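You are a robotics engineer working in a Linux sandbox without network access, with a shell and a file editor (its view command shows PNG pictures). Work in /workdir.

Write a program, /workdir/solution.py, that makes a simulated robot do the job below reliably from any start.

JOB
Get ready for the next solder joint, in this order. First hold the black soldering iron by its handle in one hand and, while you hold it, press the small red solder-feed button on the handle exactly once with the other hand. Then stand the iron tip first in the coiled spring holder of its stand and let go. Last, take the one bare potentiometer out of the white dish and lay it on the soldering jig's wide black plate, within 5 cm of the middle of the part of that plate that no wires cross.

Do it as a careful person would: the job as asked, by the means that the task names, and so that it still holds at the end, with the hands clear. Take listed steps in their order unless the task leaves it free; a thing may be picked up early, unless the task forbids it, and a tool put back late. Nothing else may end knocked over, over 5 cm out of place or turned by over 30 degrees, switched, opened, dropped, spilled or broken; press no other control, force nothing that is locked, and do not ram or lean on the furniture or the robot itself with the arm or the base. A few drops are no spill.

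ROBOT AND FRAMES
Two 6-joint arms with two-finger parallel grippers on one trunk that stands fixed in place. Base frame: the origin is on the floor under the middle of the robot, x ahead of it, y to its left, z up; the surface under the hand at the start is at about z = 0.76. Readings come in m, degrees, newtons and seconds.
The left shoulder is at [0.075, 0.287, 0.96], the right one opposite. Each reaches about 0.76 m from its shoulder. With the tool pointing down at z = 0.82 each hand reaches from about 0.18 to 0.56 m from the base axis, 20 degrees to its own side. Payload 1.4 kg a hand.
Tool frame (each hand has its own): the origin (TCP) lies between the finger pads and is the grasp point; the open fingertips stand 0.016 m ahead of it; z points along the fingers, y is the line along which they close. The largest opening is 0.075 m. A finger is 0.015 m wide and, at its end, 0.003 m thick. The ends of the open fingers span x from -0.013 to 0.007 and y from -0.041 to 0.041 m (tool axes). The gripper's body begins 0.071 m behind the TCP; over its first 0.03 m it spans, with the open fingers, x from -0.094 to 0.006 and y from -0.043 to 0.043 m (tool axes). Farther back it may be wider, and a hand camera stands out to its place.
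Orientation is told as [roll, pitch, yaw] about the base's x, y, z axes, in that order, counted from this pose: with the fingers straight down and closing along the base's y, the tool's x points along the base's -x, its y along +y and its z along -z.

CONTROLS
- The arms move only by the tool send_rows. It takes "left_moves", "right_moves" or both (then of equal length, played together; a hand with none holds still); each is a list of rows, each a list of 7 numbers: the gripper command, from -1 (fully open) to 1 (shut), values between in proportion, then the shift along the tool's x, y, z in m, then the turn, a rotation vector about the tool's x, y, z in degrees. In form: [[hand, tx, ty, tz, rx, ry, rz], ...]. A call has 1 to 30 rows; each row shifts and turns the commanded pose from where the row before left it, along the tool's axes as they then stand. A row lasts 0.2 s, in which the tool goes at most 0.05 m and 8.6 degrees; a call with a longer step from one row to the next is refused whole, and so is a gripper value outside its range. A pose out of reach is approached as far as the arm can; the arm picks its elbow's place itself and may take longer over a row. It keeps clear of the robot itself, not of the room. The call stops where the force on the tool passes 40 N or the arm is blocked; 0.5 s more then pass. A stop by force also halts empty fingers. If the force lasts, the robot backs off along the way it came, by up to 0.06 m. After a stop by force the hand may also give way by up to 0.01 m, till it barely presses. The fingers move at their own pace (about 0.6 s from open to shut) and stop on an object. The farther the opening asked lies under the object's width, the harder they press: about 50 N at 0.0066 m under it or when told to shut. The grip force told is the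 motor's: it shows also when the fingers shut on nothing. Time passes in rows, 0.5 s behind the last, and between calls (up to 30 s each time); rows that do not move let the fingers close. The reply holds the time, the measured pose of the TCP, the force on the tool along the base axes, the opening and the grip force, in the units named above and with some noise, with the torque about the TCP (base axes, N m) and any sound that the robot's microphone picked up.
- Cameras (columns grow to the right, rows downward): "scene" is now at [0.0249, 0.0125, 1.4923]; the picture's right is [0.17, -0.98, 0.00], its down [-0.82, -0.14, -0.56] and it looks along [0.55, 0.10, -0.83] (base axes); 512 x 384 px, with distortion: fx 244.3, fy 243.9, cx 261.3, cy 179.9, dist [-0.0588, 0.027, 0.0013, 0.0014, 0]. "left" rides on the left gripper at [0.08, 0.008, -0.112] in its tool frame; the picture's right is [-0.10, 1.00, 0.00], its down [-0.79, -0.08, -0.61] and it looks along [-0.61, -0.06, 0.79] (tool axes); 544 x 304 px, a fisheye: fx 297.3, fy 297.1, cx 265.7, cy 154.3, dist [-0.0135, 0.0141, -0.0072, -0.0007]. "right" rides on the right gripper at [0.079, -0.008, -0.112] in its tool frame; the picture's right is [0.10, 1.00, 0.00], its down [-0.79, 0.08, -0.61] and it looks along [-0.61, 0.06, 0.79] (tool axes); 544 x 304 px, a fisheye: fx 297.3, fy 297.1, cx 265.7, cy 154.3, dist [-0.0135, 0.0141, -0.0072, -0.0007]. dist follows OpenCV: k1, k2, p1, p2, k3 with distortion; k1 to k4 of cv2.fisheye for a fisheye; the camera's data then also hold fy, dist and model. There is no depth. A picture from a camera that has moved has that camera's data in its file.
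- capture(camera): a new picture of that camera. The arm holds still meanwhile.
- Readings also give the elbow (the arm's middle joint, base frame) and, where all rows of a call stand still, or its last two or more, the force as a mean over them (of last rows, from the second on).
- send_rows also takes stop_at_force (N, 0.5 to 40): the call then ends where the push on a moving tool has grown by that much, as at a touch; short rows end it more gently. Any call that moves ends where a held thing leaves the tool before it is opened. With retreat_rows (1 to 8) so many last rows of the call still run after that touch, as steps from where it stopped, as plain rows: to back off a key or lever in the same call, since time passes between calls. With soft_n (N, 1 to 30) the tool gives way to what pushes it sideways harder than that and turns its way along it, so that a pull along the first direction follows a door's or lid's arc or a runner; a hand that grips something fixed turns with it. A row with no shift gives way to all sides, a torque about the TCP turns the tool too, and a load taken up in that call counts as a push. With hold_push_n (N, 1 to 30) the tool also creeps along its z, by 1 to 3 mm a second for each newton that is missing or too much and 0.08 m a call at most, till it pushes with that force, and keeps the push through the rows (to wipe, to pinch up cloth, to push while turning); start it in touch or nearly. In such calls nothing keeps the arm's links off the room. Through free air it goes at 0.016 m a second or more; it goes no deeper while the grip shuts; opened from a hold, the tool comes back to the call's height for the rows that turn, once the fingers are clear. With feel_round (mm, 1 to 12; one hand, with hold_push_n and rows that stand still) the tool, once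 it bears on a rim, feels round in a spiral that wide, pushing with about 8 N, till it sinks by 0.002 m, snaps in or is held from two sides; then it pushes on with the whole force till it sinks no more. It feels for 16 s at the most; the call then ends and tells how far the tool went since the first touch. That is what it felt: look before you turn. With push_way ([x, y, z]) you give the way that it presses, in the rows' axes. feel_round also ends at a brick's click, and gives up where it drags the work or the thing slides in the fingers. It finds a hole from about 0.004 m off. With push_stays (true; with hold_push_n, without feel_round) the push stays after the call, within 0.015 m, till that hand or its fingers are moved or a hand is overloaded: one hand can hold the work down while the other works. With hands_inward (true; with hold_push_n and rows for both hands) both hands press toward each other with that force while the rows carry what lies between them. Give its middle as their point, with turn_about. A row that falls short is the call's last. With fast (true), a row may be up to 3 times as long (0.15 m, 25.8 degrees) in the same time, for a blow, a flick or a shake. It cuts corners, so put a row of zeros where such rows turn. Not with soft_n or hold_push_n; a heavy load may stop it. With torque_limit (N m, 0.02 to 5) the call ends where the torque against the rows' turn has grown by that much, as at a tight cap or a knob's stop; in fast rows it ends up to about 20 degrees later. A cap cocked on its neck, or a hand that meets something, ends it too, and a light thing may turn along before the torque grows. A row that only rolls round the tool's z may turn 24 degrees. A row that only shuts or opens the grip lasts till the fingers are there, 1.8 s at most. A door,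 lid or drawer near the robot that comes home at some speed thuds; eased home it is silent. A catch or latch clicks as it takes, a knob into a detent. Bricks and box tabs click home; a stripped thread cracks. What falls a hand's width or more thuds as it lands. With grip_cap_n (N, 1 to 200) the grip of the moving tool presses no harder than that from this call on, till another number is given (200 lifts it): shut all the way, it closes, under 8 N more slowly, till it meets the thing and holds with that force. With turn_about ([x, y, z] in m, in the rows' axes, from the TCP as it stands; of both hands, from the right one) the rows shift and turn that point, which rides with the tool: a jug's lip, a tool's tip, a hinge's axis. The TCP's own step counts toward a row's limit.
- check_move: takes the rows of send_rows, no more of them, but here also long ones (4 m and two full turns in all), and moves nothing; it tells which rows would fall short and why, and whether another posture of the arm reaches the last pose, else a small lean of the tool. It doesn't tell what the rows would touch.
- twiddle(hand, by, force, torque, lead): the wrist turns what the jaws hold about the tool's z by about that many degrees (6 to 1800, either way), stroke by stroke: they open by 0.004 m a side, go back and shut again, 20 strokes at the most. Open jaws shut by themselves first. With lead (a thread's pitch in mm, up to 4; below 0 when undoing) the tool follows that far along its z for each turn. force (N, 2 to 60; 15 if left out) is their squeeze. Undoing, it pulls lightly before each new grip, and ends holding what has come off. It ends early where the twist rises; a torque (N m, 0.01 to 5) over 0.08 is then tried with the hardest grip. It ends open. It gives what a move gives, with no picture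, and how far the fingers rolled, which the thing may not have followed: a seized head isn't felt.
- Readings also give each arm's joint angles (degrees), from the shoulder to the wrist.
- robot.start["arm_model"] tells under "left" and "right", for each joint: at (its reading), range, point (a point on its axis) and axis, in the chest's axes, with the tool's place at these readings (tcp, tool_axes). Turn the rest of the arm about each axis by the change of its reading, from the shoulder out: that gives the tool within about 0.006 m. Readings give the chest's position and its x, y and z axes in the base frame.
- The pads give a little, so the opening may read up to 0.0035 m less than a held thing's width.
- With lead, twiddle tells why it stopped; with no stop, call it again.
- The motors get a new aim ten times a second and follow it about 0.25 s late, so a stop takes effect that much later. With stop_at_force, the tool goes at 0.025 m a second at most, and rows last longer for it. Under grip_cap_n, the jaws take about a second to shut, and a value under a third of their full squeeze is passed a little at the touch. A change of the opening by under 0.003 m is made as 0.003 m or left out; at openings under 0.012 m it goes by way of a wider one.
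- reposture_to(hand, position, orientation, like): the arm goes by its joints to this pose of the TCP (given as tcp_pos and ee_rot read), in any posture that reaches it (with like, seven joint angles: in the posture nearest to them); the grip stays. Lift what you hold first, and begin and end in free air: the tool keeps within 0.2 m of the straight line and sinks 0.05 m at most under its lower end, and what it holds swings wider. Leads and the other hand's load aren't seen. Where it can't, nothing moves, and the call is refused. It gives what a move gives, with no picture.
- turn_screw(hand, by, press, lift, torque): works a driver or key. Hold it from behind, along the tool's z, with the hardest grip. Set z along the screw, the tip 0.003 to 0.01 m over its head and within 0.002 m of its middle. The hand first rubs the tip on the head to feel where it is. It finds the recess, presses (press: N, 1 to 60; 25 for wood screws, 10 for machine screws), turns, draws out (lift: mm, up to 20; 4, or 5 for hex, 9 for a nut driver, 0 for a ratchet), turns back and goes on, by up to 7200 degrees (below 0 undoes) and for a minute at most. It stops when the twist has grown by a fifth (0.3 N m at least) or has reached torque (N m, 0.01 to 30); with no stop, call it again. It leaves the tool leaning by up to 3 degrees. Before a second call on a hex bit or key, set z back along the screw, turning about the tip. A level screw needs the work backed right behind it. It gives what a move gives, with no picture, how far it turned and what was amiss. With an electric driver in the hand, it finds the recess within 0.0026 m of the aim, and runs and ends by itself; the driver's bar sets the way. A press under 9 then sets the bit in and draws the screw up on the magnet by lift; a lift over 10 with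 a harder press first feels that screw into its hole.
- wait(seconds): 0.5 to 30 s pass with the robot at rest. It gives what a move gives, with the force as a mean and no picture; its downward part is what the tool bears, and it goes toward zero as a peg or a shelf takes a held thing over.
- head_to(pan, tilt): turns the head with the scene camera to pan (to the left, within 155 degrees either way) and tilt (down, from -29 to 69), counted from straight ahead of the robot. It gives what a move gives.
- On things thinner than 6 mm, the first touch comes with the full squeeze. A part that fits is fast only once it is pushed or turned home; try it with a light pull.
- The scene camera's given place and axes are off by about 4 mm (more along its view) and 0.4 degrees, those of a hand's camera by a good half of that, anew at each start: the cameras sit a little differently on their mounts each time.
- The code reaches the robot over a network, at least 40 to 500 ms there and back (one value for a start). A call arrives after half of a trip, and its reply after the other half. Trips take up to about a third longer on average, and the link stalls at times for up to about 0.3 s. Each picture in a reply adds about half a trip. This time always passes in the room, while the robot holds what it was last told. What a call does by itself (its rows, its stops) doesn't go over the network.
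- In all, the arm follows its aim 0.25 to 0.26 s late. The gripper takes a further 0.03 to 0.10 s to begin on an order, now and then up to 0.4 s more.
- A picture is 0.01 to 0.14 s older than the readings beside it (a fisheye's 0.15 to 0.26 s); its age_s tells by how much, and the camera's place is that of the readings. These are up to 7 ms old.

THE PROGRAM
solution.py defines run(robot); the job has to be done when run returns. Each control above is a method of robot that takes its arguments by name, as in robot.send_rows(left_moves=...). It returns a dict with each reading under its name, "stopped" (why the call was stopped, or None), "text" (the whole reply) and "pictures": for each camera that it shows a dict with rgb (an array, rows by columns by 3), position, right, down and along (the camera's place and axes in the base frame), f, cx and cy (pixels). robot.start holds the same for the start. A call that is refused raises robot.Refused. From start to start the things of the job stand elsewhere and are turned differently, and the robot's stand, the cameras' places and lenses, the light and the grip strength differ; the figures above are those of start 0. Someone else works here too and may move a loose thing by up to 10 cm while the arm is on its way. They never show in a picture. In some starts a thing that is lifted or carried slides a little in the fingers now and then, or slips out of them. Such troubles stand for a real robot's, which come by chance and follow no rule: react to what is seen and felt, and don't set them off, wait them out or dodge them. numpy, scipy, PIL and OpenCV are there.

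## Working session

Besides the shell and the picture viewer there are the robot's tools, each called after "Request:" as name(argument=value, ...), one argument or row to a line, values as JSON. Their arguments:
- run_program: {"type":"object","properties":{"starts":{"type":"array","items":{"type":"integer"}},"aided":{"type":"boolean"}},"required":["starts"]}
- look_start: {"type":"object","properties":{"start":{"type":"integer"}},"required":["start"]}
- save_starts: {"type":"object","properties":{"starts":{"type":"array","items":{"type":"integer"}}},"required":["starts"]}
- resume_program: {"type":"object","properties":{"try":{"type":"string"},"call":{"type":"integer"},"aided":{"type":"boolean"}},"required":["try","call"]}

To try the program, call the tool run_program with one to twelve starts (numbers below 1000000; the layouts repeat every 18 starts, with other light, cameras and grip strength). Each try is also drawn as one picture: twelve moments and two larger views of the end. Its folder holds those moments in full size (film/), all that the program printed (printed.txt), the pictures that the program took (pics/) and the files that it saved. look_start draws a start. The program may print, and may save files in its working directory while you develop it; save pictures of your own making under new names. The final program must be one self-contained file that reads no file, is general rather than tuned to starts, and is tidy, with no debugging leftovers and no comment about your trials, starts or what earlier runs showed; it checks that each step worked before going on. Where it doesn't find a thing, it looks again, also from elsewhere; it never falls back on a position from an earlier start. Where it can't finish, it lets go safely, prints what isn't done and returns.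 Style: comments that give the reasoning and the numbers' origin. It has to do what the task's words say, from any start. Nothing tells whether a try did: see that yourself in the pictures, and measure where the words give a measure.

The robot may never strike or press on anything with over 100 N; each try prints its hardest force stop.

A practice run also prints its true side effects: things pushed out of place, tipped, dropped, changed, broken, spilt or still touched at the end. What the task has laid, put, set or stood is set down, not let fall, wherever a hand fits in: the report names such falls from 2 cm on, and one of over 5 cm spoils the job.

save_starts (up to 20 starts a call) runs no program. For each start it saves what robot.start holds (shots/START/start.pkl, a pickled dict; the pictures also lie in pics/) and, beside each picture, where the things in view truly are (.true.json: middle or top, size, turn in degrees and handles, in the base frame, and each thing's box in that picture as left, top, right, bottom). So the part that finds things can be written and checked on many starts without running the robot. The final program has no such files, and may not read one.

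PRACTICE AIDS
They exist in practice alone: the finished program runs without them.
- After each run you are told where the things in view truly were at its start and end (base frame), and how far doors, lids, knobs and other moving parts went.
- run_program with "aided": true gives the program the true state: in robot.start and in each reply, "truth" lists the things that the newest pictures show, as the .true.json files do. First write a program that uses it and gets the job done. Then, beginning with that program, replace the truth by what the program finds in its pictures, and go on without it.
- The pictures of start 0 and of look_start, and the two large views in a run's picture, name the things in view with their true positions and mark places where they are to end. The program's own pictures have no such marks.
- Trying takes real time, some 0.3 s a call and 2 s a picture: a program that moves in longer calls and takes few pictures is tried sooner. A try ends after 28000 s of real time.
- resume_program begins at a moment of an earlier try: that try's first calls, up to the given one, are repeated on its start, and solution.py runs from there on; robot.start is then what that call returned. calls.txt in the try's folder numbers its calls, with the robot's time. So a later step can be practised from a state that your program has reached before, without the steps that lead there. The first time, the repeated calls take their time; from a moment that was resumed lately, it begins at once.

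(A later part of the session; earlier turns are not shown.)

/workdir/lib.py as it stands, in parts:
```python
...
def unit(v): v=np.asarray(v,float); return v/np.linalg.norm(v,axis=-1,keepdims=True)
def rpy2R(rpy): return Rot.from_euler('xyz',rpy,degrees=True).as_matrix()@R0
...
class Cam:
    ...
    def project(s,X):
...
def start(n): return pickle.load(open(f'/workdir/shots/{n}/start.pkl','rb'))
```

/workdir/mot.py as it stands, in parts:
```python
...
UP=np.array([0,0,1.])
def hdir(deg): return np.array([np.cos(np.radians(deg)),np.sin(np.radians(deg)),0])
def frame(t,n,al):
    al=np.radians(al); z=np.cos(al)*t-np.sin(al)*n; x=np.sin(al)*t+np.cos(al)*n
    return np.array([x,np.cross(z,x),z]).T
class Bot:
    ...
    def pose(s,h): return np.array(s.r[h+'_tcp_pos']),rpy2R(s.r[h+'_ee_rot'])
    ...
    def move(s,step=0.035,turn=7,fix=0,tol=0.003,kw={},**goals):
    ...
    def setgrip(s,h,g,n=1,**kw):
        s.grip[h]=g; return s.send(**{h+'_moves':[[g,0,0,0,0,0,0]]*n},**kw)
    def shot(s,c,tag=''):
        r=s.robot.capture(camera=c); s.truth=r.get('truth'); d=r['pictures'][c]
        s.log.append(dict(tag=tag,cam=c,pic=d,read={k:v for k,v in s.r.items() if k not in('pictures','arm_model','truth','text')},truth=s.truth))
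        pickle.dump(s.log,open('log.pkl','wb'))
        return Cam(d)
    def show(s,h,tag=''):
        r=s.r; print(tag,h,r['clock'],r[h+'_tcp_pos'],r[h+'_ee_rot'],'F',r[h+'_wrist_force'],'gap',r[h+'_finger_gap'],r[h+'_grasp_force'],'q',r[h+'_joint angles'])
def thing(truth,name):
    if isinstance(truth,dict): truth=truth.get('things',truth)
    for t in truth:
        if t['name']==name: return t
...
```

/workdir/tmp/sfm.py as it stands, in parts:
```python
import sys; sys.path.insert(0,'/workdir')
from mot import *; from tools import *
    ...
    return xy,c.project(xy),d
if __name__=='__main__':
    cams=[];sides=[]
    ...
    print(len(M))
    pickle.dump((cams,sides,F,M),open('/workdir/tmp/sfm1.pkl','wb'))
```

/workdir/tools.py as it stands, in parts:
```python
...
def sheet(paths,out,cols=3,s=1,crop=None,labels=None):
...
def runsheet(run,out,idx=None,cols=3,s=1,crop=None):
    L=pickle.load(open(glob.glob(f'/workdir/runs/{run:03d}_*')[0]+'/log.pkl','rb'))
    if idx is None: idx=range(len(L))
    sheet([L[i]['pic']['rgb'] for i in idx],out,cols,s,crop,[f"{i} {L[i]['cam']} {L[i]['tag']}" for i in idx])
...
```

```bash
cd /workdir; cat > tmp/ba.py <<'E'
import sys; sys.path.insert(0,'/workdir'); sys.path.insert(0,'/workdir/tmp')
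from sfm import *
import scipy.sparse as sp, copy
from scipy.sparse.linalg import spsolve
cams,sides,F,M=pickle.load(open('tmp/sfm1.pkl','rb'))
# tracks: union-find with veto on same-image conflicts
par={};mem={}
def find(a):
    while par.setdefault(a,a)!=a: a=par[a]
    return a
for (i,j),g in sorted(M.items(),key=lambda kv:-len(kv[1])):
    for a,b in g:
        ra,rb=find((i,a)),find((j,b))
        if ra==rb: continue
        ma=mem.setdefault(ra,{ra[0]:ra[1]}); mb=mem.setdefault(rb,{rb[0]:rb[1]})
        if set(ma)&set(mb): continue
        par[rb]=ra; ma.update(mb); del mem[rb]
tracks=[m for m in mem.values() if len(m)>=4]
print(len(tracks))
X=np.array([np.mean([F[i][0][a] for i,a in t.items()],0) for t in tracks])
obs=[[] for c in cams]
for k,t in enumerate(tracks):
    for i,a in t.items(): obs[i].append((k,*F[i][1][a]))
obs=[np.array(o).reshape(-1,3) for o in obs]
P=np.zeros((len(cams),6)); nC=len(cams)
def moved(c,d):
    c=copy.copy(c); c.p=c.p+d[:3]; c.R=rv(d[3:])@c.R; return c
for it in range(25):
    rows=[];cols=[];vals=[];res=[];r0=0; errs=[]
    sc=max(0.7,20*0.7**it)
    for i,c in enumerate(cams):
        k=obs[i][:,0].astype(int); uv=obs[i][:,1:]; n=len(k)
        if n:
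            ci=moved(c,P[i]); u=ci.project(X[k]); e=u-uv; en=np.linalg.norm(e,axis=1); errs.append(en)
            w=(1/np.sqrt(1+(en/sc)**2)/0.7)[:,None]
            if sides[i]=='scene': w=w*1.5
            res.append((e*w).ravel()); rr=r0+np.arange(2*n)
            for j in range(6):
                d=P[i].copy(); d[j]+=1e-6; J=(moved(c,d).project(X[k])-u)/1e-6*w
                rows.append(rr); cols.append(np.full(2*n,6*i+j)); vals.append(J.ravel())
                if j<3: rows.append(rr); cols.append(np.repeat(6*nC+3*k+j,2)); vals.append(-J.ravel())
            r0+=2*n
        sg=np.array([.003]*3+[.005]*3) if sides[i]=='scene' else np.array([.01]*3+[.06]*3)
        rows.append(r0+np.arange(6)); cols.append(6*i+np.arange(6)); vals.append(1/sg); res.append(P[i]/sg); r0+=6
    n=len(X); dz=X[:,2]-0.761; wz=1/0.002/np.sqrt(1+(dz/0.002)**2)*0.3
    rows.append(r0+np.arange(n)); cols.append(6*nC+3*np.arange(n)+2); vals.append(wz); res.append(dz*wz); r0+=n
    J=sp.csr_matrix((np.concatenate(vals),(np.concatenate(rows),np.concatenate(cols))),shape=(r0,6*nC+3*n)); r=np.concatenate(res)
    H=(J.T@J).tocsc(); g=J.T@r
    A=H[:6*nC,:6*nC].toarray(); B=H[:6*nC,6*nC:]; C=H[6*nC:,6*nC:].tobsr((3,3))
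    Ci=sp.bsr_matrix((np.linalg.inv(C.data+np.eye(3)*1e2),C.indices,C.indptr),shape=C.shape)
    BC=B@Ci; dc=-np.linalg.solve(A-(BC@B.T).toarray(),g[:6*nC]-BC@g[6*nC:]); dx=-Ci@(g[6*nC:]+B.T@dc)
    P+=dc.reshape(-1,6); X+=dx.reshape(-1,3)
    if it%6==0: print(it,np.median(np.concatenate(errs)))
np.set_printoptions(precision=1)
for i,c in enumerate(cams):
    if sides[i]=='scene' and i>30: continue
    ci=moved(c,P[i]); e=np.linalg.norm(ci.project(X[obs[i][:,0].astype(int)])-obs[i][:,1:],axis=1)
    print(i if i<17 else f's{(i-17)//3}',sides[i],(e<1.5).sum(),'dp',P[i,:3]*1000,'dr',np.degrees(P[i,3:]))
# map: points with descriptors
D=[];XI=[]
for i,c in enumerate(cams):
    if sides[i]=='scene': continue
    ci=moved(c,P[i])
    for k,t in enumerate(tracks):
        if i in t and np.linalg.norm(ci.project(X[k])-F[i][1][t[i]])<1.2: D.append(F[i][2][t[i]]); XI.append(k)
cnt=np.bincount(XI,minlength=len(X)); keep=cnt[XI]>=3
pickle.dump((X,np.array(D)[keep],np.array(XI)[keep],[moved(c,P[i]) for i,c in enumerate(cams)]),open('tmp/map.pkl','wb')); print(keep.sum())
E
time python3 tmp/ba.py
```

```text
1617
0 5.896139473666334
6 0.5089373668540347
12 0.4002093617636043
18 0.3904399112542428
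24 0.38906980197779134
0 scene 350 dp [-6.1 -0.9  5.8] dr [ 0.  -0.2 -0.3]
1 right 142 dp [12.6 -1.8 -5.1] dr [-0.2  3.4 -1. ]
2 right 102 dp [11.7 -1.8 -3.7] dr [ 0.7  3.2 -0.8]
3 right 64 dp [12.8 -1.5 -1.4] dr [ 1.1  3.3 -0.8]
4 right 19 dp [ 3.6  1.1 -9.1] dr [ 1.1 -0.4 -0.7]
5 scene 330 dp [-6.1 -0.5  6. ] dr [ 0.  -0.2 -0.3]
6 right 104 dp [12.8 -2.   0.1] dr [ 0.9  2.8 -1. ]
7 right 135 dp [12.  -2.8  0.6] dr [ 0.8  2.8 -1.1]
8 right 123 dp [11.3 -4.2 -3. ] dr [ 0.   3.  -0.8]
9 left 154 dp [ 7.6  7.5 -4.2] dr [ 1.5  0.4 -2.2]
10 left 71 dp [ 7.3  7.3 -6.6] dr [ 1.7 -0.2 -2. ]
11 left 63 dp [ 4.3  9.9 -9.8] dr [ 2.   0.2 -2.2]
12 scene 222 dp [-6.2 -0.9  5.5] dr [ 0.1 -0.2 -0.3]
13 left 92 dp [ 2.1  6.6 -3. ] dr [ 0.6  1.1 -2.5]
14 left 9 dp [-0.2  3.6 -4.9] dr [ 1.4  0.8 -2.2]
15 left 1 dp [ 1.2 -0.8  0.2] dr [-0.1 -0.5 -0.9]
16 left 2 dp [ 1.  -0.8 -3.3] dr [ 1.7  1.1 -2. ]
s0 left 184 dp [ 4.2  7.6 -4.1] dr [ 1.7  0.4 -2.4]
s0 right 241 dp [ 9.6 -4.2 -1.3] dr [-0.8  3.3 -0.8]
s0 scene 209 dp [-5.  -1.4  6.2] dr [ 0.  -0.2 -0.3]
s1 left 169 dp [-4.1 -4.1 -9.7] dr [ 0.1 -1.8 -0.1]
s1 right 177 dp [ -0.9  -8.3 -11.3] dr [ 0.1 -4.7  3.3]
s1 scene 217 dp [-3.9  1.6  2. ] dr [ 0.1  0.  -0.1]
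s2 left 232 dp [-0.7  0.4 -5.6] dr [-0.7 -1.1 -0.6]
s2 right 255 dp [ 1.8 -3.1  3. ] dr [-1.4  0.4  3.8]
s2 scene 190 dp [ 1.7  0.2 -1.1] dr [0.5 0.2 0.2]
s3 left 198 dp [3.9 8.7 1.4] dr [ 1.3  2.1 -0.8]
s3 right 186 dp [14.8 -1.5  4.9] dr [-3.1  5.2  1.8]
s3 scene 211 dp [-4.2  0.9  1.3] dr [0.  0.5 0. ]
s4 left 206 dp [-8.5 -5.9 -6.5] dr [-3.2 -3.8  3.1]
s4 right 190 dp [ 1.9  1.4 -9.2] dr [ 0.6 -1.6  0.5]
s5 left 81 dp [ 5.7  0.6 -6.3] dr [1.1 1.  0.6]
s5 right 167 dp [-0.1  2.6 -9.4] dr [ 0.2 -2.6 -0.2]
s6 left 218 dp [10.8  8.4 -4.4] dr [ 4.   2.  -1.8]
s6 right 310 dp [ 1.8  1.6 -6. ] dr [-1.2  0.   0.5]
s7 left 159 dp [6.3 9.3 7.3] dr [0.5 3.4 0.2]
s7 right 165 dp [ 5.9  2.5 -6.5] dr [-1.6 -0.5  1.1]
s8 left 195 dp [-3.8 -6.3 -8.8] dr [-2.6 -1.4  1.6]
s8 right 198 dp [ 1.2 -2.8 -5.7] dr [ 0.9 -0.7  1.3]
s9 left 191 dp [ 4.2  6.7 -3.6] dr [ 1.6  0.1 -1.7]
s9 right 230 dp [ 6.9  7.5 -0.7] dr [ 0.1  2.2 -7.4]
s10 left 270 dp [-2.9 -2.4 -3.7] dr [-0.3 -1.1  2.6]
s10 right 274 dp [9.8 1.2 0.1] dr [ 0.3  2.6 -1.9]
s11 left 220 dp [ 5.7  4.4 -3.7] dr [ 2.6  1.1 -1. ]
s11 right 255 dp [-3.9  2.5 -5.8] dr [ 0.7 -2.1  1.4]
s12 left 261 dp [ 2.9 -0.1  0.2] dr [-1.2  2.6  6.2]
s12 right 185 dp [ 1.9  2.4 -8.7] dr [ 1.6 -1.3  0.2]
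s13 left 239 dp [-11.1  -6.4 -11.8] dr [-2.4 -3.   2.3]
s13 right 303 dp [3.9 1.5 3.4] dr [-0.5  3.  -2.1]
s14 left 186 dp [-3.  -5.8 -5.9] dr [-0.8 -1.1  3.4]
s14 right 102 dp [0.  0.6 0.6] dr [-0.9 -0.8  0.7]
s15 left 208 dp [-14.   -8.3  -9.7] dr [-2.4 -5.6 -1.1]
s15 right 281 dp [-2.4  1.4 -1.1] dr [-0.3 -0.5 -1.2]
s16 left 141 dp [-0.6 -1.2 -2.7] dr [-0.4  0.4  2.9]
s16 right 105 dp [ 2.   3.2 -6.1] dr [-2.8 -0.2 -1.5]
s17 left 269 dp [ 1.2  3.7 -7.7] dr [-0.5 -0.8 -0.5]
s17 right 279 dp [-0.2  4.9 -5.7] dr [ 0.7 -0.6 -2.8]
7718
real	0m6.115s
user	0m4.992s
sys	0m0.444s
```

```bash
cd /workdir; cat > tmp/m1.py <<'E'
import sys; sys.path.insert(0,'/workdir'); sys.path.insert(0,'/workdir/tmp')
from sfm import *
X,D,XI,cams=pickle.load(open('tmp/map.pkl','rb'))
def patch(c,O,u,v,ur,vr,res):
    U,V=np.meshgrid(np.arange(*ur,res),np.arange(vr[1],vr[0],-res))
    uv=c.project(O+U[...,None]*u+V[...,None]*v).astype(np.float32)
    return cv2.remap(c.rgb,uv[...,0],uv[...,1],cv2.INTER_CUBIC)
def grid(o,ur,vr,res):
    o=(255*(o/255.)**0.7).astype(np.uint8)
    for u in np.arange(np.ceil(ur[0]*100)/100,ur[1],0.01):
        x=int((u-ur[0])/res); cv2.line(o,(x,0),(x,8),(255,255,0)); cv2.putText(o,f'{u*100:.0f}',(x-6,20),0,0.35,(255,255,0))
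    for v in np.arange(np.ceil(vr[0]*100)/100,vr[1],0.01):
        y=int((vr[1]-v)/res); cv2.line(o,(0,y),(8,y),(255,255,0)); cv2.putText(o,f'{v*100:.0f}',(10,y+4),0,0.35,(255,255,0))
    return o
if __name__=='__main__':
  B=np.array([0.356,-0.208,0.771]); t=hdir(106); l=np.cross(UP,t)
  ims=[]
  for i in (1,2,3):
    ur,vr=(-0.125,0.135),(-0.025,0.03)
    ims.append(grid(patch(cams[i],B,t,l,ur,vr,0.0002),ur,vr,0.0002))
  sheet(ims,'tmp/a.png',1)
  ims=[]
  for i in (10,11,17+1,17+3*10+1,17+3*13+1,17+3*15+1,6,7):
    c=cams[i]; O=np.array([0.564,-0.116,0.76]); h=unit((O-c.p)*[1,1,0]); u=np.cross(h,UP)
    ur,vr=(-0.04,0.04),(-0.0,0.13)
    ims.append(grid(patch(c,O,u,UP,ur,vr,0.00025),ur,vr,0.00025))
  sheet(ims,'tmp/b.png',4)
E
python3 tmp/m1.py
```

```text
(no output)
```

View /workdir/tmp/a.png

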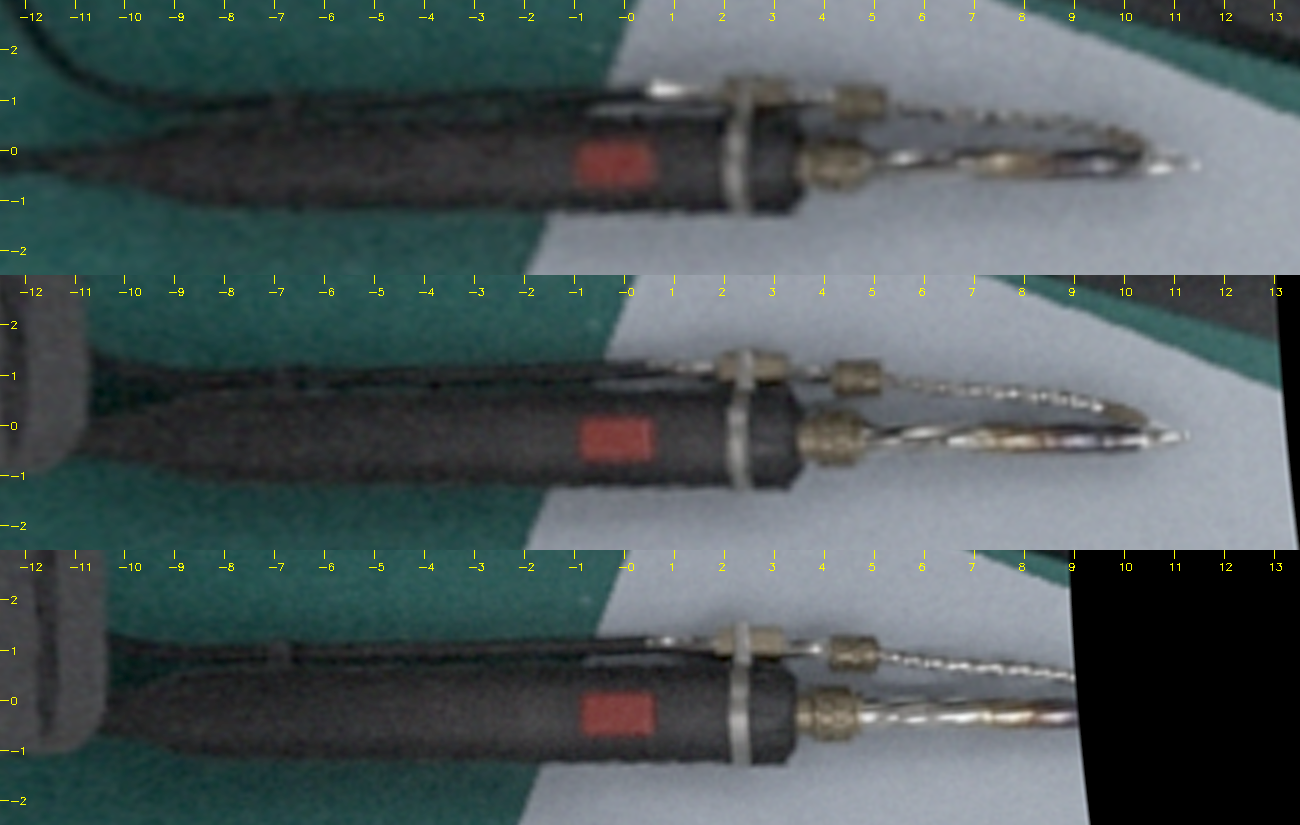

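View /workdir/tmp/b.png

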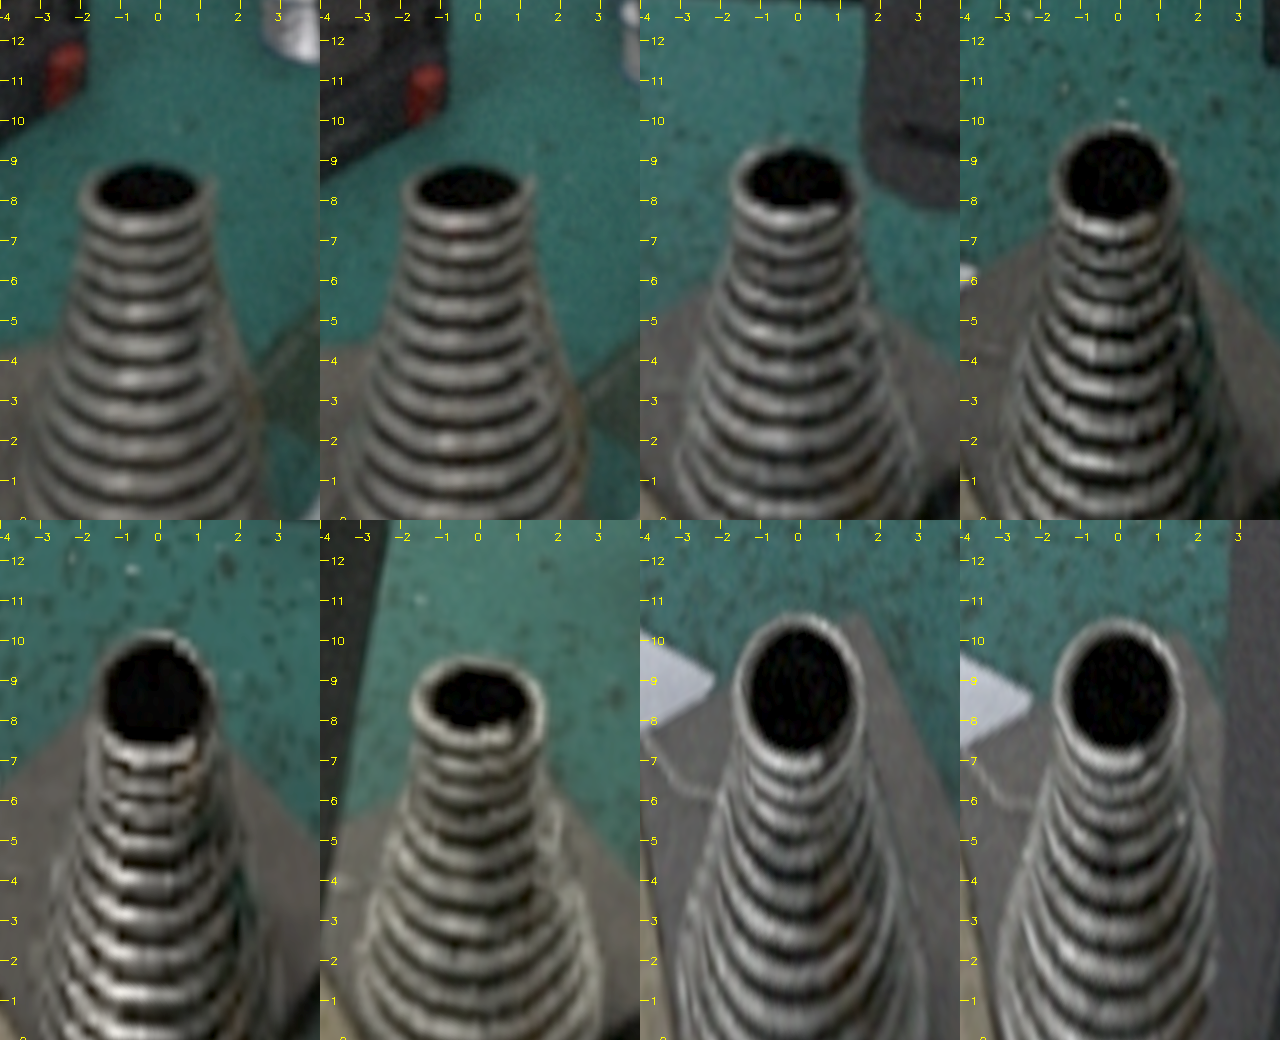

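```bash
cd /workdir
cat > solution.py <<'E'
import sys; sys.path.insert(0,'/workdir')
from mot import *
def tr(b,c='right'):
    b.shot(c); i=thing(b.truth,'soldering iron'); u=thing(b.truth,'solder feed button')
    print('   iron',i and {k:i[k] for k in i if k not in('name','size','box')},'btn',u and (u['centre'],u['now'],u['axis']))
    return i,u
def run(robot):
    b=Bot(robot); T=robot.start['truth']
    iron=thing(T,'soldering iron'); btn=np.array(thing(T,'solder feed button')['centre']); hold=np.array(thing(T,'spring holder')['top'])
    b.move(left=([0.22,0.40,1.0],rpy2R([0,0,0])))
    b.r=robot.head_to(pan=0,tilt=55)
    t=hdir(iron['yaw']); R=frame(t,UP,72); g=btn-0.034*t+[-0.004,0,0]; g[2]=0.78
    b.grip['right']=-0.3
    b.move(right=(g+UP*0.1,R)); b.move(right=(g+UP*0.025,R),fix=2,tol=0.002); b.show('right'); tr(b)
    for k in range(1):
        b.move(right=(g-UP*0.02,R),step=0.004,kw=dict(stop_at_force=8)); b.show('right','touch'); print(b.r['text'][:300])
    tr(b); b.shot('left','touch')
    p,_=b.pose('right'); b.move(right=(p+UP*0.002,R)); b.show('right')
    b.setgrip('right',1); b.show('right','grip'); tr(b)
    p,_=b.pose('right'); b.move(right=(p+UP*0.05,R),step=0.015); b.show('right','lift'); tr(b)
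    t2=hdir(90); R2=frame(t2,UP,72); P=np.array([0.36,-0.10,0.88])
    b.move(right=(p+UP*0.10,R),step=0.02); b.move(right=(P,R2),step=0.02,fix=1); b.show('right','held'); i,u=tr(b); b.shot('scene')
    B=np.array(u['handles'][0])
    RL=rpy2R([-48,0,0]); print(RL)
    b.grip['left']=1
    b.move(left=(B-RL[:,2]*0.14,RL)); b.show('left'); tr(b,'left'); b.shot('scene')
    b.move(left=(B-RL[:,2]*0.06,RL),fix=1); b.show('left'); tr(b,'left'); b.shot('scene'); b.shot('right')
    b.move(left=(B-RL[:,2]*0.016+UP*0.018,RL),fix=1); b.show('left'); tr(b,'left'); b.shot('scene'); b.shot('right')
E
```

```text
(no output)
```

Request:
run_program(
  starts=[0],
  aided=true,
)

```text
start 0: the program ran to its end; ended at 37 s after 30 calls; force stops 0; side effects: iron is still touched; picture: runs/004_start0/film.png
truly, at the start (base frame, m): soldering iron middle [0.353, -0.209, 0.771], turned 106.0 degrees; solder feed button middle [0.356, -0.208, 0.782], slid to -0.0 (shut 0.0, open 0.002); spring holder top [0.564, -0.116, 0.777], turned -90.0 degrees; jig-held potentiometer middle [0.52, 0.286, 0.773], turned -90.0 degrees; black jig plate top [0.38, 0.095, 0.779], turned -95.0 degrees; short paper sheet middle [0.387, -0.158, 0.76], its own corners [[0.311, -0.076, 0.76], [0.297, -0.216, 0.761], [0.461, -0.234, 0.76], [0.479, -0.106, 0.76]], 100% lying open; pen cap middle [0.457, -0.152, 0.763], turned 94.0 degrees; lower paper sheet middle [0.428, -0.045, 0.76], its own corners [[0.326, 0.062, 0.76], [0.305, -0.128, 0.761], [0.53, -0.154, 0.76], [0.55, 0.039, 0.76]], 100% lying open; potentiometer shaft middle [0.344, 0.036, 0.77], turned to 150.0 degrees (shut 0.0, open 300.0); jig-held potentiometer middle [0.345, 0.048, 0.772], turned -95.0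 degrees; potentiometer shaft middle [0.36, 0.034, 0.77], turned to 150.0 degrees (shut 0.0, open 300.0); potentiometer shaft middle [0.375, 0.033, 0.77], turned to 150.0 degrees (shut 0.0, open 300.0); packing tape roll middle [0.513, -0.224, 0.797], turned -90.0 degrees; jig-held potentiometer middle [0.361, 0.046, 0.772], turned -95.0 degrees; potentiometer shaft middle [0.391, 0.031, 0.77], turned to 150.0 degrees (shut 0.0, open 300.0); jig-held potentiometer middle [0.376, 0.045, 0.772], turned -95.0 degrees
truly, at the end (base frame, m): soldering iron middle [0.36, -0.078, 0.867], turned 89.0 degrees; solder feed button middle [0.365, -0.077, 0.879], slid to -0.0 (shut 0.0, open 0.002); spring holder top [0.564, -0.116, 0.777], turned -90.0 degrees; black jig plate top [0.38, 0.095, 0.779], turned -95.0 degrees; short paper sheet middle [0.387, -0.158, 0.76], its own corners [[0.311, -0.076, 0.76], [0.297, -0.216, 0.76], [0.461, -0.234, 0.76], [0.48, -0.106, 0.76]], 100% lying open; lower paper sheet middle [0.428, -0.045, 0.76], its own corners [[0.326, 0.062, 0.76], [0.305, -0.128, 0.761], [0.53, -0.154, 0.76], [0.55, 0.039, 0.76]], 100% lying open; pen cap middle [0.457, -0.152, 0.763], turned 94.0 degrees; potentiometer shaft middle [0.375, 0.033, 0.77], turned to 150.0 degrees (shut 0.0, open 300.0); potentiometer shaft middle [0.391, 0.031, 0.77], turned to 150.0 degrees (shut 0.0, open 300.0); potentiometer shaft middle [0.36, 0.034, 0.77], turned to 150.0 degrees (shut 0.0, open 300.0); potentiometer shaft middle [0.406, 0.03, 0.77], turned to 150.0 degrees (shut 0.0, open 300.0); potentiometer shaft middle [0.344, 0.036, 0.77], turned to 150.0 degrees (shut 0.0, open 300.0); potentiometer shaft middle [0.422, 0.029, 0.77], turned to 150.0 degrees (shut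 0.0, open 300.0); jig-held potentiometer middle [0.376, 0.045, 0.772], turned -95.0 degrees; jig-held potentiometer middle [0.392, 0.044, 0.772], turned -95.0 degrees; jig-held potentiometer middle [0.361, 0.046, 0.772], turned -95.0 degrees
truly, parts that move: solder feed button slides from 0 (shut) to 2 (open) mm: -0 at the start, -0 to -0 on the way, -0 at the end; potentiometer shaft turns from 0 (shut) to 300 (open) degrees: 150 at the start, 150 to 150 on the way, 150 at the end; potentiometer shaft turns from 0 (shut) to 300 (open) degrees: 150 at the start, 150 to 150 on the way, 150 at the end; potentiometer shaft turns from 0 (shut) to 300 (open) degrees: 150 at the start, 150 to 150 on the way, 150 at the end; potentiometer shaft turns from 0 (shut) to 300 (open) degrees: 150 at the start, 150 to 150 on the way, 150 at the end; potentiometer shaft turns from 0 (shut) to 300 (open) degrees: 150 at the start, 150 to 150 on the way, 150 at the end; potentiometer shaft turns from 0 (shut) to 300 (open) degrees: 150 at the start, 150 to 150 on the way, 150 at the end; potentiometer shaft turns from 0 (shut) to 300 (open) degrees: 150 at the start, 150 to 150 on the way, 150 at the end
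 0.075
left_grasp_force: 0.0
left_joint angles: [-26.2, -10.3, 0.0, 109.4, 81.0, 90.4, -26.1]
left_elbow: [0.036, 0.2879, 1.22]
right_tcp_
   iron {'centre': [0.353, -0.209, 0.771], 'yaw': 106.0, 'tilt': 0, 'foot_top_z': [0.76, 0.782], 'handles': [[0.367, -0.247, 0.771]]} btn ([0.356, -0.208, 0.782], -0.0, [0.0, 0.0, -1.0])
 right 14.7 [0.3623, -0.239, 0.7757] [0.1, 18.3, -74.0] F [3.9, -2.2, -0.8] gap 0.049 0.1 q [-5.1, 33.9, 0.0, 117.3, 35.5, 73.0, 67.9]
grip right 16.0 [0.362, -0.239, 0.7756] [0.0, 18.3, -74.0] F [0.5, -0.1, 0.1] gap 0.0251 50.0 q [-5.1, 33.9, 0.0, 117.3, 35.6, 72.9, 67.9]
   iron {'centre': [0.355, -0.208, 0.771], 'yaw': 105.0, 'tilt': 1, 'foot_top_z': [0.76, 0.782], 'handles': [[0.369, -0.247, 0.771]]} btn ([0.359, -0.207, 0.782], -0.0, [-0.02, 0.0, -1.0])
lift right 18.3 [0.3592, -0.2399, 0.82] [-0.3, 17.7, -74.1] F [0.1, -1.0, -3.6] gap 0.0251 50.2 q [-5.0, 26.6, 0.0, 115.7, 44.4, 73.7, 68.0]
   iron {'centre': [0.352, -0.21, 0.814], 'yaw': 105.0, 'tilt': 1, 'foot_top_z': [0.802, 0.826], 'handles': [[0.366, -0.248, 0.814]]} btn ([0.356, -0.208, 0.825], -0.0, [-0.02, -0.02, -1.0])
held right 22.6 [0.361, -0.1022, 0.8812] [-0.2, 17.7, -90.0] F [5.1, 0.6, -2.4] gap 0.0251 50.1 q [19.3, 14.8, 0.0, 116.2, 43.2, 73.3, 110.1]
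   iron {'centre': [0.361, -0.078, 0.867], 'yaw': 89.0, 'tilt': 4, 'foot_top_z': [0.85, 0.885], 'handles': [[0.364, -0.118, 0.869]]} btn ([0.365, -0.077, 0.879], -0.0, [-0.04, -0.06, -1.0])
[[-1.      0.      0.    ]
 [ 0.      0.6691 -0.7431]
 [ 0.     -0.7431 -0.6691]]
 left 27.1 [0.3648, 0.0306, 0.9754] [-47.5, 0.0, 0.4] F [-7.5, 2.4, -1.3] gap 0.0 36.0 q [22.8, 18.1, 0.0, 98.2, 40.4, 47.3, 32.4]
   iron {'centre': [0.36, -0.078, 0.867], 'yaw': 89.0, 'tilt': 4, 'foot_top_z': [0.85, 0.885], 'handles': [[0.364, -0.118, 0.869]]} btn ([0.365, -0.077, 0.879], -0.0, [-0.04, -0.06, -1.0])
 left 30.8 [0.3637, -0.0335, 0.9198] [-48.1, -0.1, -0.1] F [3.1, -2.0, 1.6] gap 0.0 36.2 q [31.1, 26.6, 0.0, 100.7, 22.7, 50.3, 41.9]
   iron {'centre': [0.36, -0.078, 0.867], 'yaw': 89.0, 'tilt': 4, 'foot_top_z': [0.85, 0.885], 'handles': [[0.364, -0.118, 0.869]]} btn ([0.365, -0.077, 0.879], -0.0, [-0.04, -0.06, -1.0])
 left 34.8 [0.3669, -0.0659, 0.9108] [-48.0, -0.5, -0.1] F [-4.5, 4.0, -0.2] gap 0.0 36.1 q [34.7, 30.8, 0.0, 96.7, 19.9, 52.5, 45.7]
   iron {'centre': [0.36, -0.078, 0.867], 'yaw': 89.0, 'tilt': 4, 'foot_top_z': [0.85, 0.885], 'handles': [[0.364, -0.118, 0.87]]} btn ([0.365, -0.077, 0.879], -0.0, [-0.04, -0.06, -1.0])
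```

```bash
cd /workdir; head -8 runs/004_start0/printed.txt | cut -c1-300; python3 -c "
from tools import *
runsheet(4,'tmp/a.png',[0,1,3,5,7,9,11,12,14],3)
runsheet(4,'tmp/b.png',[6,8,10,13],2,3,(160,90,420,260))
"
```

```text
 right 8.8 [0.3606, -0.2407, 0.8036] [-0.3, 18.2, -74.2] F [-4.3, 1.4, 1.7] gap 0.049 0.0 q [-5.4, 29.5, 0.0, 116.3, 41.3, 73.2, 67.8]
   iron {'centre': [0.353, -0.209, 0.771], 'yaw': 106.0, 'tilt': 0, 'foot_top_z': [0.76, 0.782], 'handles': [[0.367, -0.247, 0.771]]} btn ([0.356, -0.208, 0.782], -0.0, [0.0, 0.0, -1.0])
  STOP stopped in row 11 (right hand): the force on the tool changed by as much as was asked; the commanded pose now lies on the row's line, as far along as the tool got
touch right 12.6 [0.3619, -0.2393, 0.7756] [-0.3, 18.8, -74.4] F [-0.2, -0.1, 0.6] gap 0.049 0.1 q [-5.4, 34.3, 0.0, 117.0, 36.0, 72.6, 67.8]
clock: 12.6
left_tcp_pos: [0.2166, 0.4001, 1.0002]
left_ee_rot: [0.4, 0.2, 0.1]
left_wrist_force: [0.3, 0.4, 0.2]
```

View /workdir/tmp/a.png

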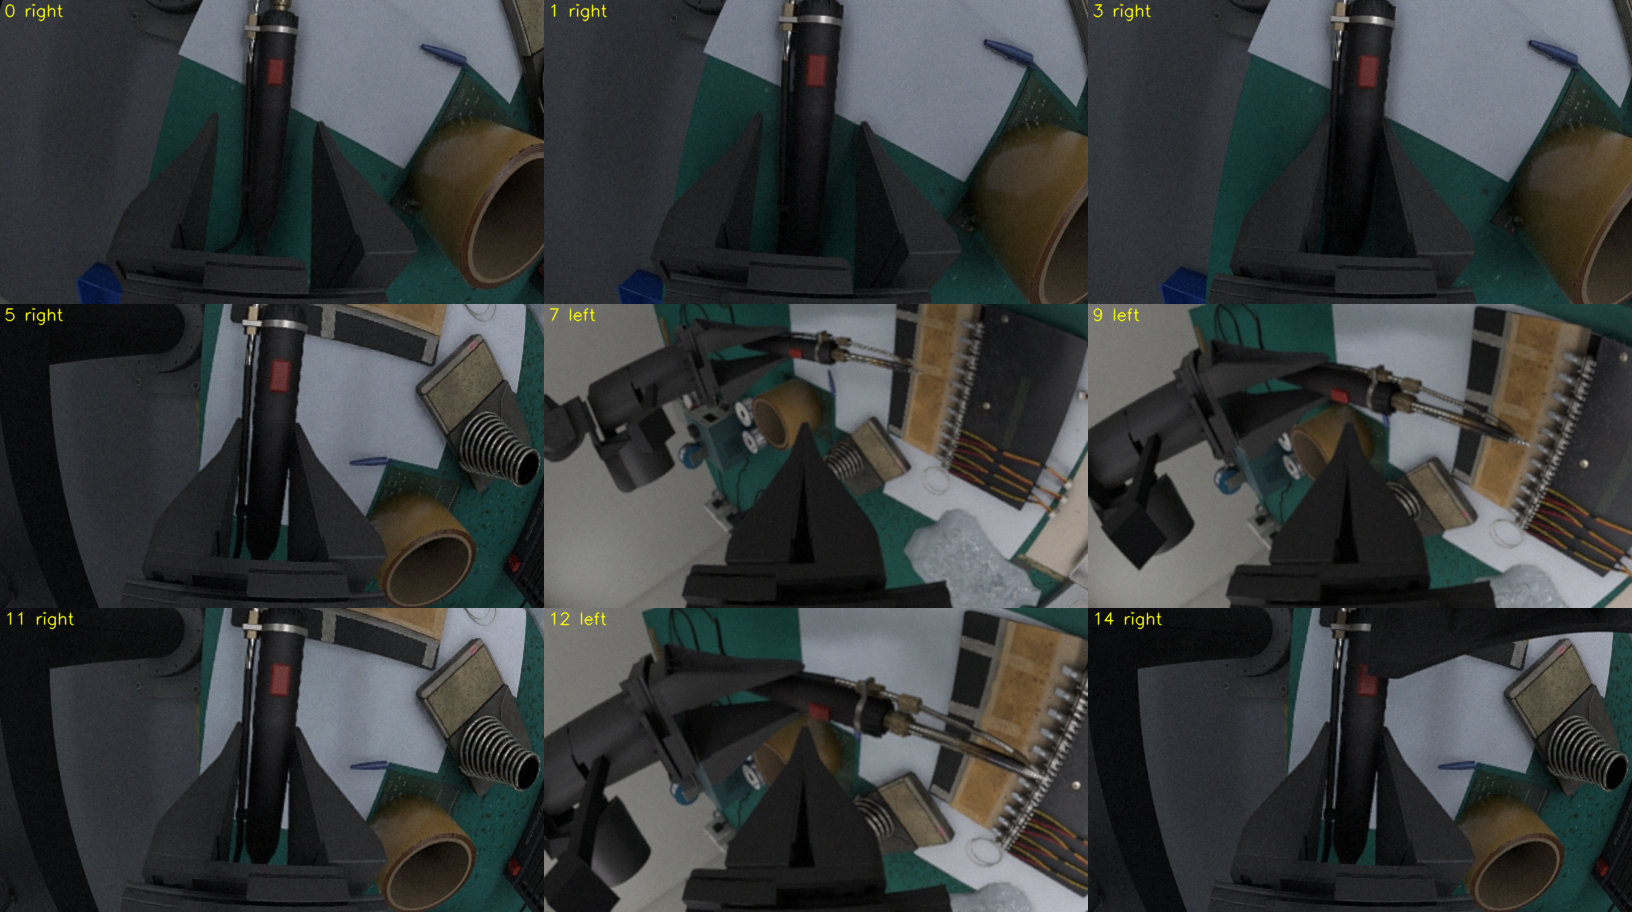

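View /workdir/runs/004_start0/film.png

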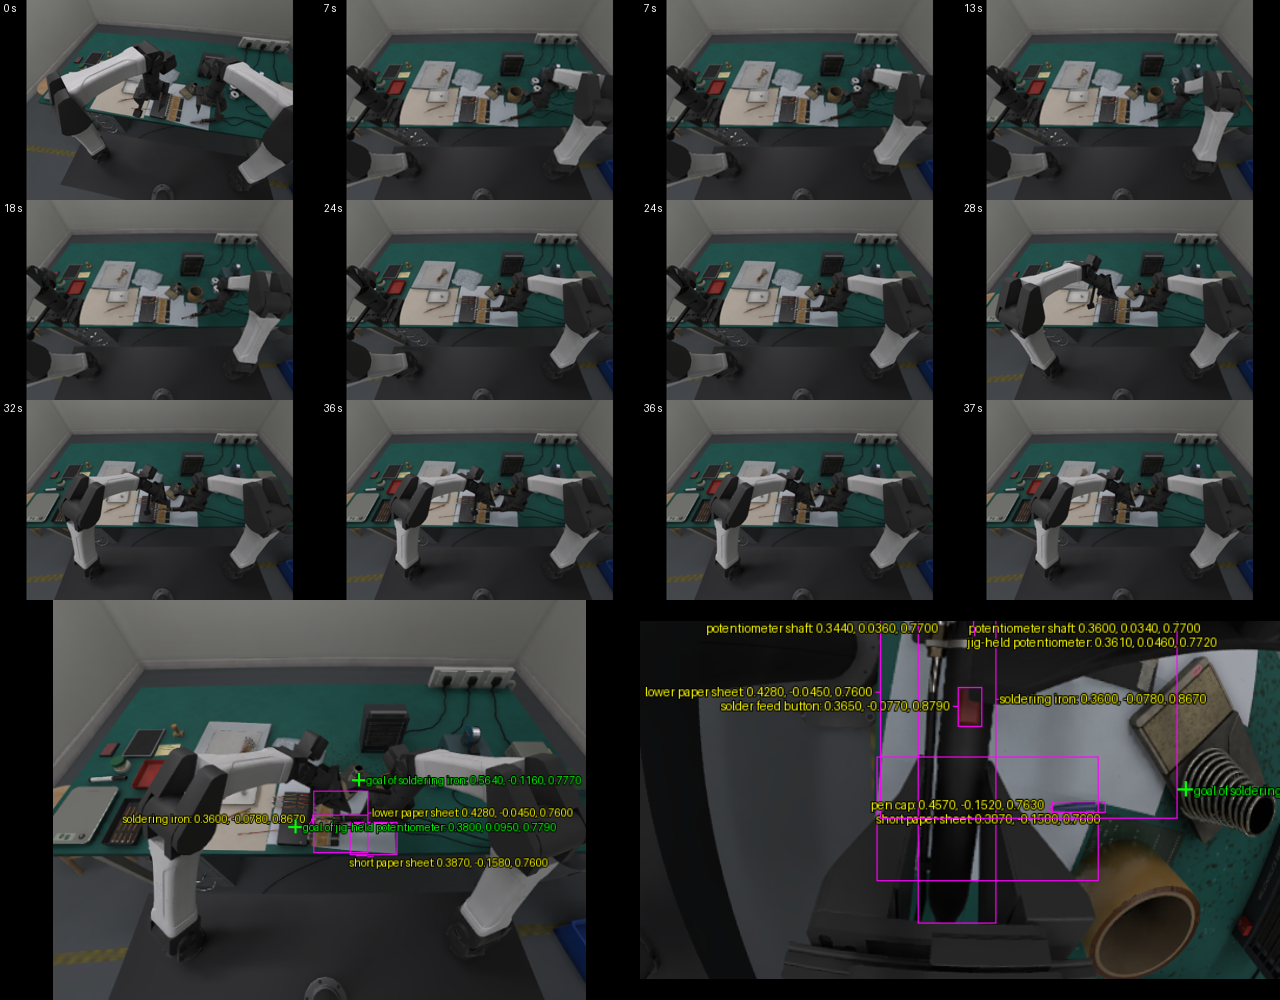

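```bash
cd /workdir; cat > solution.py <<'E'
import sys; sys.path.insert(0,'/workdir')
from mot import *
def tr(b,c='right'):
    b.shot(c); i=thing(b.truth,'soldering iron'); u=thing(b.truth,'solder feed button')
    print('   iron',i and {k:i[k] for k in i if k in('centre','yaw','tilt')},'btn',u and (u['centre'],u['now'],u['axis']))
    return i,u
def extra(r): return [l for l in r['text'].split('\n') if not l.startswith(('left','right','chest','head','clock'))]
def run(robot):
    robot.start=robot.wait(seconds=0.5)
    b=Bot(robot)
    p,R=b.pose('left')
    b.move(left=(p+[-0.002,-0.002,0],R))
    for k in range(13):
        p,R=b.pose('left'); b.move(left=(p-UP*0.003,R))
        r=b.r; u=thing(r['truth'],'solder feed button'); i=thing(r['truth'],'soldering iron')
        print(k,r['left_tcp_pos'],r['left_wrist_force'],r['right_tcp_pos'],r['right_wrist_force'],u and (u['centre'],u['now']),i and i['tilt'],extra(r))
        if k in(5,8,12): tr(b,'left'); tr(b)
    p,R=b.pose('left'); b.move(left=(p+UP*0.04,R)); print(extra(b.r)); tr(b,'left'); tr(b)
E
```

```text
(no output)
```

Request:
resume_program(
  try="004_start0",
  call=30,
  aided=true,
)

```text
start 0: the program ran to its end; ended at 60 s after 24 calls; force stops 0; side effects: iron is still touched; picture: runs/005_start0/film.png
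truly, at the start (base frame, m): soldering iron middle [0.353, -0.209, 0.771], turned 106.0 degrees; solder feed button middle [0.356, -0.208, 0.782], slid to -0.0 (shut 0.0, open 0.002); spring holder top [0.564, -0.116, 0.777], turned -90.0 degrees; jig-held potentiometer middle [0.52, 0.286, 0.773], turned -90.0 degrees; black jig plate top [0.38, 0.095, 0.779], turned -95.0 degrees; short paper sheet middle [0.387, -0.158, 0.76], its own corners [[0.311, -0.076, 0.76], [0.297, -0.216, 0.761], [0.461, -0.234, 0.76], [0.479, -0.106, 0.76]], 100% lying open; pen cap middle [0.457, -0.152, 0.763], turned 94.0 degrees; lower paper sheet middle [0.428, -0.045, 0.76], its own corners [[0.326, 0.062, 0.76], [0.305, -0.128, 0.761], [0.53, -0.154, 0.76], [0.55, 0.039, 0.76]], 100% lying open; potentiometer shaft middle [0.344, 0.036, 0.77], turned to 150.0 degrees (shut 0.0, open 300.0); jig-held potentiometer middle [0.345, 0.048, 0.772], turned -95.0 degrees; potentiometer shaft middle [0.36, 0.034, 0.77], turned to 150.0 degrees (shut 0.0, open 300.0); potentiometer shaft middle [0.375, 0.033, 0.77], turned to 150.0 degrees (shut 0.0, open 300.0); packing tape roll middle [0.513, -0.224, 0.797], turned -90.0 degrees; jig-held potentiometer middle [0.361, 0.046, 0.772], turned -95.0 degrees; potentiometer shaft middle [0.391, 0.031, 0.77], turned to 150.0 degrees (shut 0.0, open 300.0); jig-held potentiometer middle [0.376, 0.045, 0.772], turned -95.0 degrees
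truly, at the end (base frame, m): soldering iron middle [0.36, -0.081, 0.865], turned 89.0 degrees; solder feed button middle [0.364, -0.079, 0.876], slid to -0.0 (shut 0.0, open 0.002); spring holder top [0.564, -0.116, 0.777], turned -90.0 degrees; black jig plate top [0.38, 0.095, 0.779], turned -95.0 degrees; short paper sheet middle [0.387, -0.158, 0.76], its own corners [[0.311, -0.076, 0.76], [0.297, -0.216, 0.76], [0.461, -0.234, 0.76], [0.48, -0.106, 0.76]], 100% lying open; lower paper sheet middle [0.428, -0.045, 0.76], its own corners [[0.326, 0.062, 0.76], [0.305, -0.128, 0.761], [0.53, -0.154, 0.76], [0.55, 0.039, 0.76]], 100% lying open; pen cap middle [0.457, -0.152, 0.763], turned 94.0 degrees; potentiometer shaft middle [0.375, 0.033, 0.77], turned to 150.0 degrees (shut 0.0, open 300.0); potentiometer shaft middle [0.36, 0.034, 0.77], turned to 150.0 degrees (shut 0.0, open 300.0); potentiometer shaft middle [0.391, 0.031, 0.77], turned to 150.0 degrees (shut 0.0, open 300.0); potentiometer shaft middle [0.344, 0.036, 0.77], turned to 150.0 degrees (shut 0.0, open 300.0); potentiometer shaft middle [0.406, 0.03, 0.77], turned to 150.0 degrees (shut 0.0, open 300.0); potentiometer shaft middle [0.422, 0.029, 0.77], turned to 150.0 degrees (shut 0.0, open 300.0); jig-held potentiometer middle [0.376, 0.045, 0.772], turned -95.0 degrees; jig-held potentiometer middle [0.361, 0.046, 0.772], turned -95.0 degrees; jig-held potentiometer middle [0.392, 0.044, 0.772], turned -95.0 degrees
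truly, parts that move: solder feed button slides from 0 (shut) to 2 (open) mm: -0 at the start, -0 to 2 on the way, -0 at the end; potentiometer shaft turns from 0 (shut) to 300 (open) degrees: 150 at the start, 150 to 150 on the way, 150 at the end; potentiometer shaft turns from 0 (shut) to 300 (open) degrees: 150 at the start, 150 to 150 on the way, 150 at the end; potentiometer shaft turns from 0 (shut) to 300 (open) degrees: 150 at the start, 150 to 150 on the way, 150 at the end; potentiometer shaft turns from 0 (shut) to 300 (open) degrees: 150 at the start, 150 to 150 on the way, 150 at the end; potentiometer shaft turns from 0 (shut) to 300 (open) degrees: 150 at the start, 150 to 150 on the way, 150 at the end; potentiometer shaft turns from 0 (shut) to 300 (open) degrees: 150 at the start, 150 to 150 on the way, 150 at the end
[0.3663, -0.07, 0.9094] [-2.1, 1.5, 2.2] [0.3603, -0.1019, 0.8813] [2.9, 0.4, -2.2] ([0.364, -0.077, 0.879], -0.0) 4 []
2 [0.3665, -0.0701, 0.9065] [0.4, 0.4, 1.9] [0.3603, -0.1019, 0.8813] [1.9, 0.5, -2.1] ([0.364, -0.077, 0.879], -0.0) 4 []
3 [0.3668, -0.0697, 0.9023] [4.0, -1.4, 0.8] [0.3602, -0.1019, 0.8813] [3.3, 0.0, -1.6] ([0.364, -0.077, 0.879], -0.0) 4 []
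4 [0.3669, -0.0703, 0.9] [1.0, 0.5, 2.6] [0.3602, -0.1019, 0.8813] [3.4, 0.3, -2.0] ([0.364, -0.077, 0.879], -0.0) 4 []
5 [0.3673, -0.071, 0.8984] [3.9, -1.6, 2.6] [0.3606, -0.1024, 0.881] [3.6, 0.6, -1.5] ([0.365, -0.077, 0.878], 0.0005) 4 []
   iron {'centre': [0.36, -0.078, 0.867], 'yaw': 89.0, 'tilt': 4} btn ([0.365, -0.077, 0.878], 0.0005, [-0.04, -0.06, -1.0])
   iron {'centre': [0.36, -0.078, 0.867], 'yaw': 89.0, 'tilt': 4} btn ([0.365, -0.077, 0.878], 0.0005, [-0.04, -0.06, -1.0])
6 [0.3673, -0.0713, 0.8979] [-0.4, -0.1, 2.8] [0.3606, -0.1028, 0.8806] [2.9, 0.5, -2.2] ([0.365, -0.078, 0.877], 0.0006) 4 []
7 [0.3678, -0.0716, 0.8962] [-1.9, 1.8, 3.5] [0.361, -0.1033, 0.8801] [1.3, -0.3, -2.2] ([0.365, -0.078, 0.876], 0.0012) 5 ['heard: click']
8 [0.3676, -0.0725, 0.8951] [0.6, 1.0, 3.4] [0.3612, -0.1043, 0.8798] [3.2, 0.7, -1.7] ([0.365, -0.079, 0.875], 0.0017) 5 []
   iron {'centre': [0.361, -0.08, 0.865], 'yaw': 89.0, 'tilt': 5} btn ([0.365, -0.079, 0.875], 0.0017, [-0.04, -0.07, -1.0])
   iron {'centre': [0.361, -0.08, 0.865], 'yaw': 89.0, 'tilt': 5} btn ([0.365, -0.079, 0.875], 0.0017, [-0.04, -0.08, -1.0])
9 [0.3679, -0.0732, 0.894] [0.0, 1.3, 3.5] [0.3614, -0.1048, 0.8793] [3.0, 0.0, -2.0] ([0.365, -0.08, 0.874], 0.002) 5 []
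10 [0.368, -0.0737, 0.8931] [-0.8, 1.1, 4.8] [0.3615, -0.1057, 0.8788] [2.1, 0.0, -1.8] ([0.366, -0.081, 0.873], 0.002) 5 []
11 [0.3683, -0.0746, 0.8919] [-1.6, 1.4, 4.2] [0.3618, -0.1066, 0.8782] [2.1, 0.8, -2.9] ([0.366, -0.082, 0.872], 0.002) 6 []
12 [0.3685, -0.075, 0.8909] [-0.3, 0.6, 5.3] [0.3621, -0.1074, 0.8776] [2.9, 0.7, -3.0] ([0.366, -0.083, 0.872], 0.002) 6 []
   iron {'centre': [0.362, -0.084, 0.862], 'yaw': 89.0, 'tilt': 6} btn ([0.366, -0.083, 0.872], 0.002, [-0.03, -0.1, -0.99])
   iron {'centre': [0.362, -0.084, 0.862], 'yaw': 89.0, 'tilt': 6} btn ([0.366, -0.083, 0.872], 0.002, [-0.03, -0.1, -0.99])
[]
   iron {'centre': [0.36, -0.081, 0.865], 'yaw': 89.0, 'tilt': 5} btn ([0.364, -0.079, 0.876], -0.0, [-0.04, -0.08, -1.0])
   iron {'centre': [0.36, -0.081, 0.865], 'yaw': 89.0, 'tilt': 5} btn ([0.364, -0.079, 0.876], -0.0, [-0.04, -0.08, -1.0])
```

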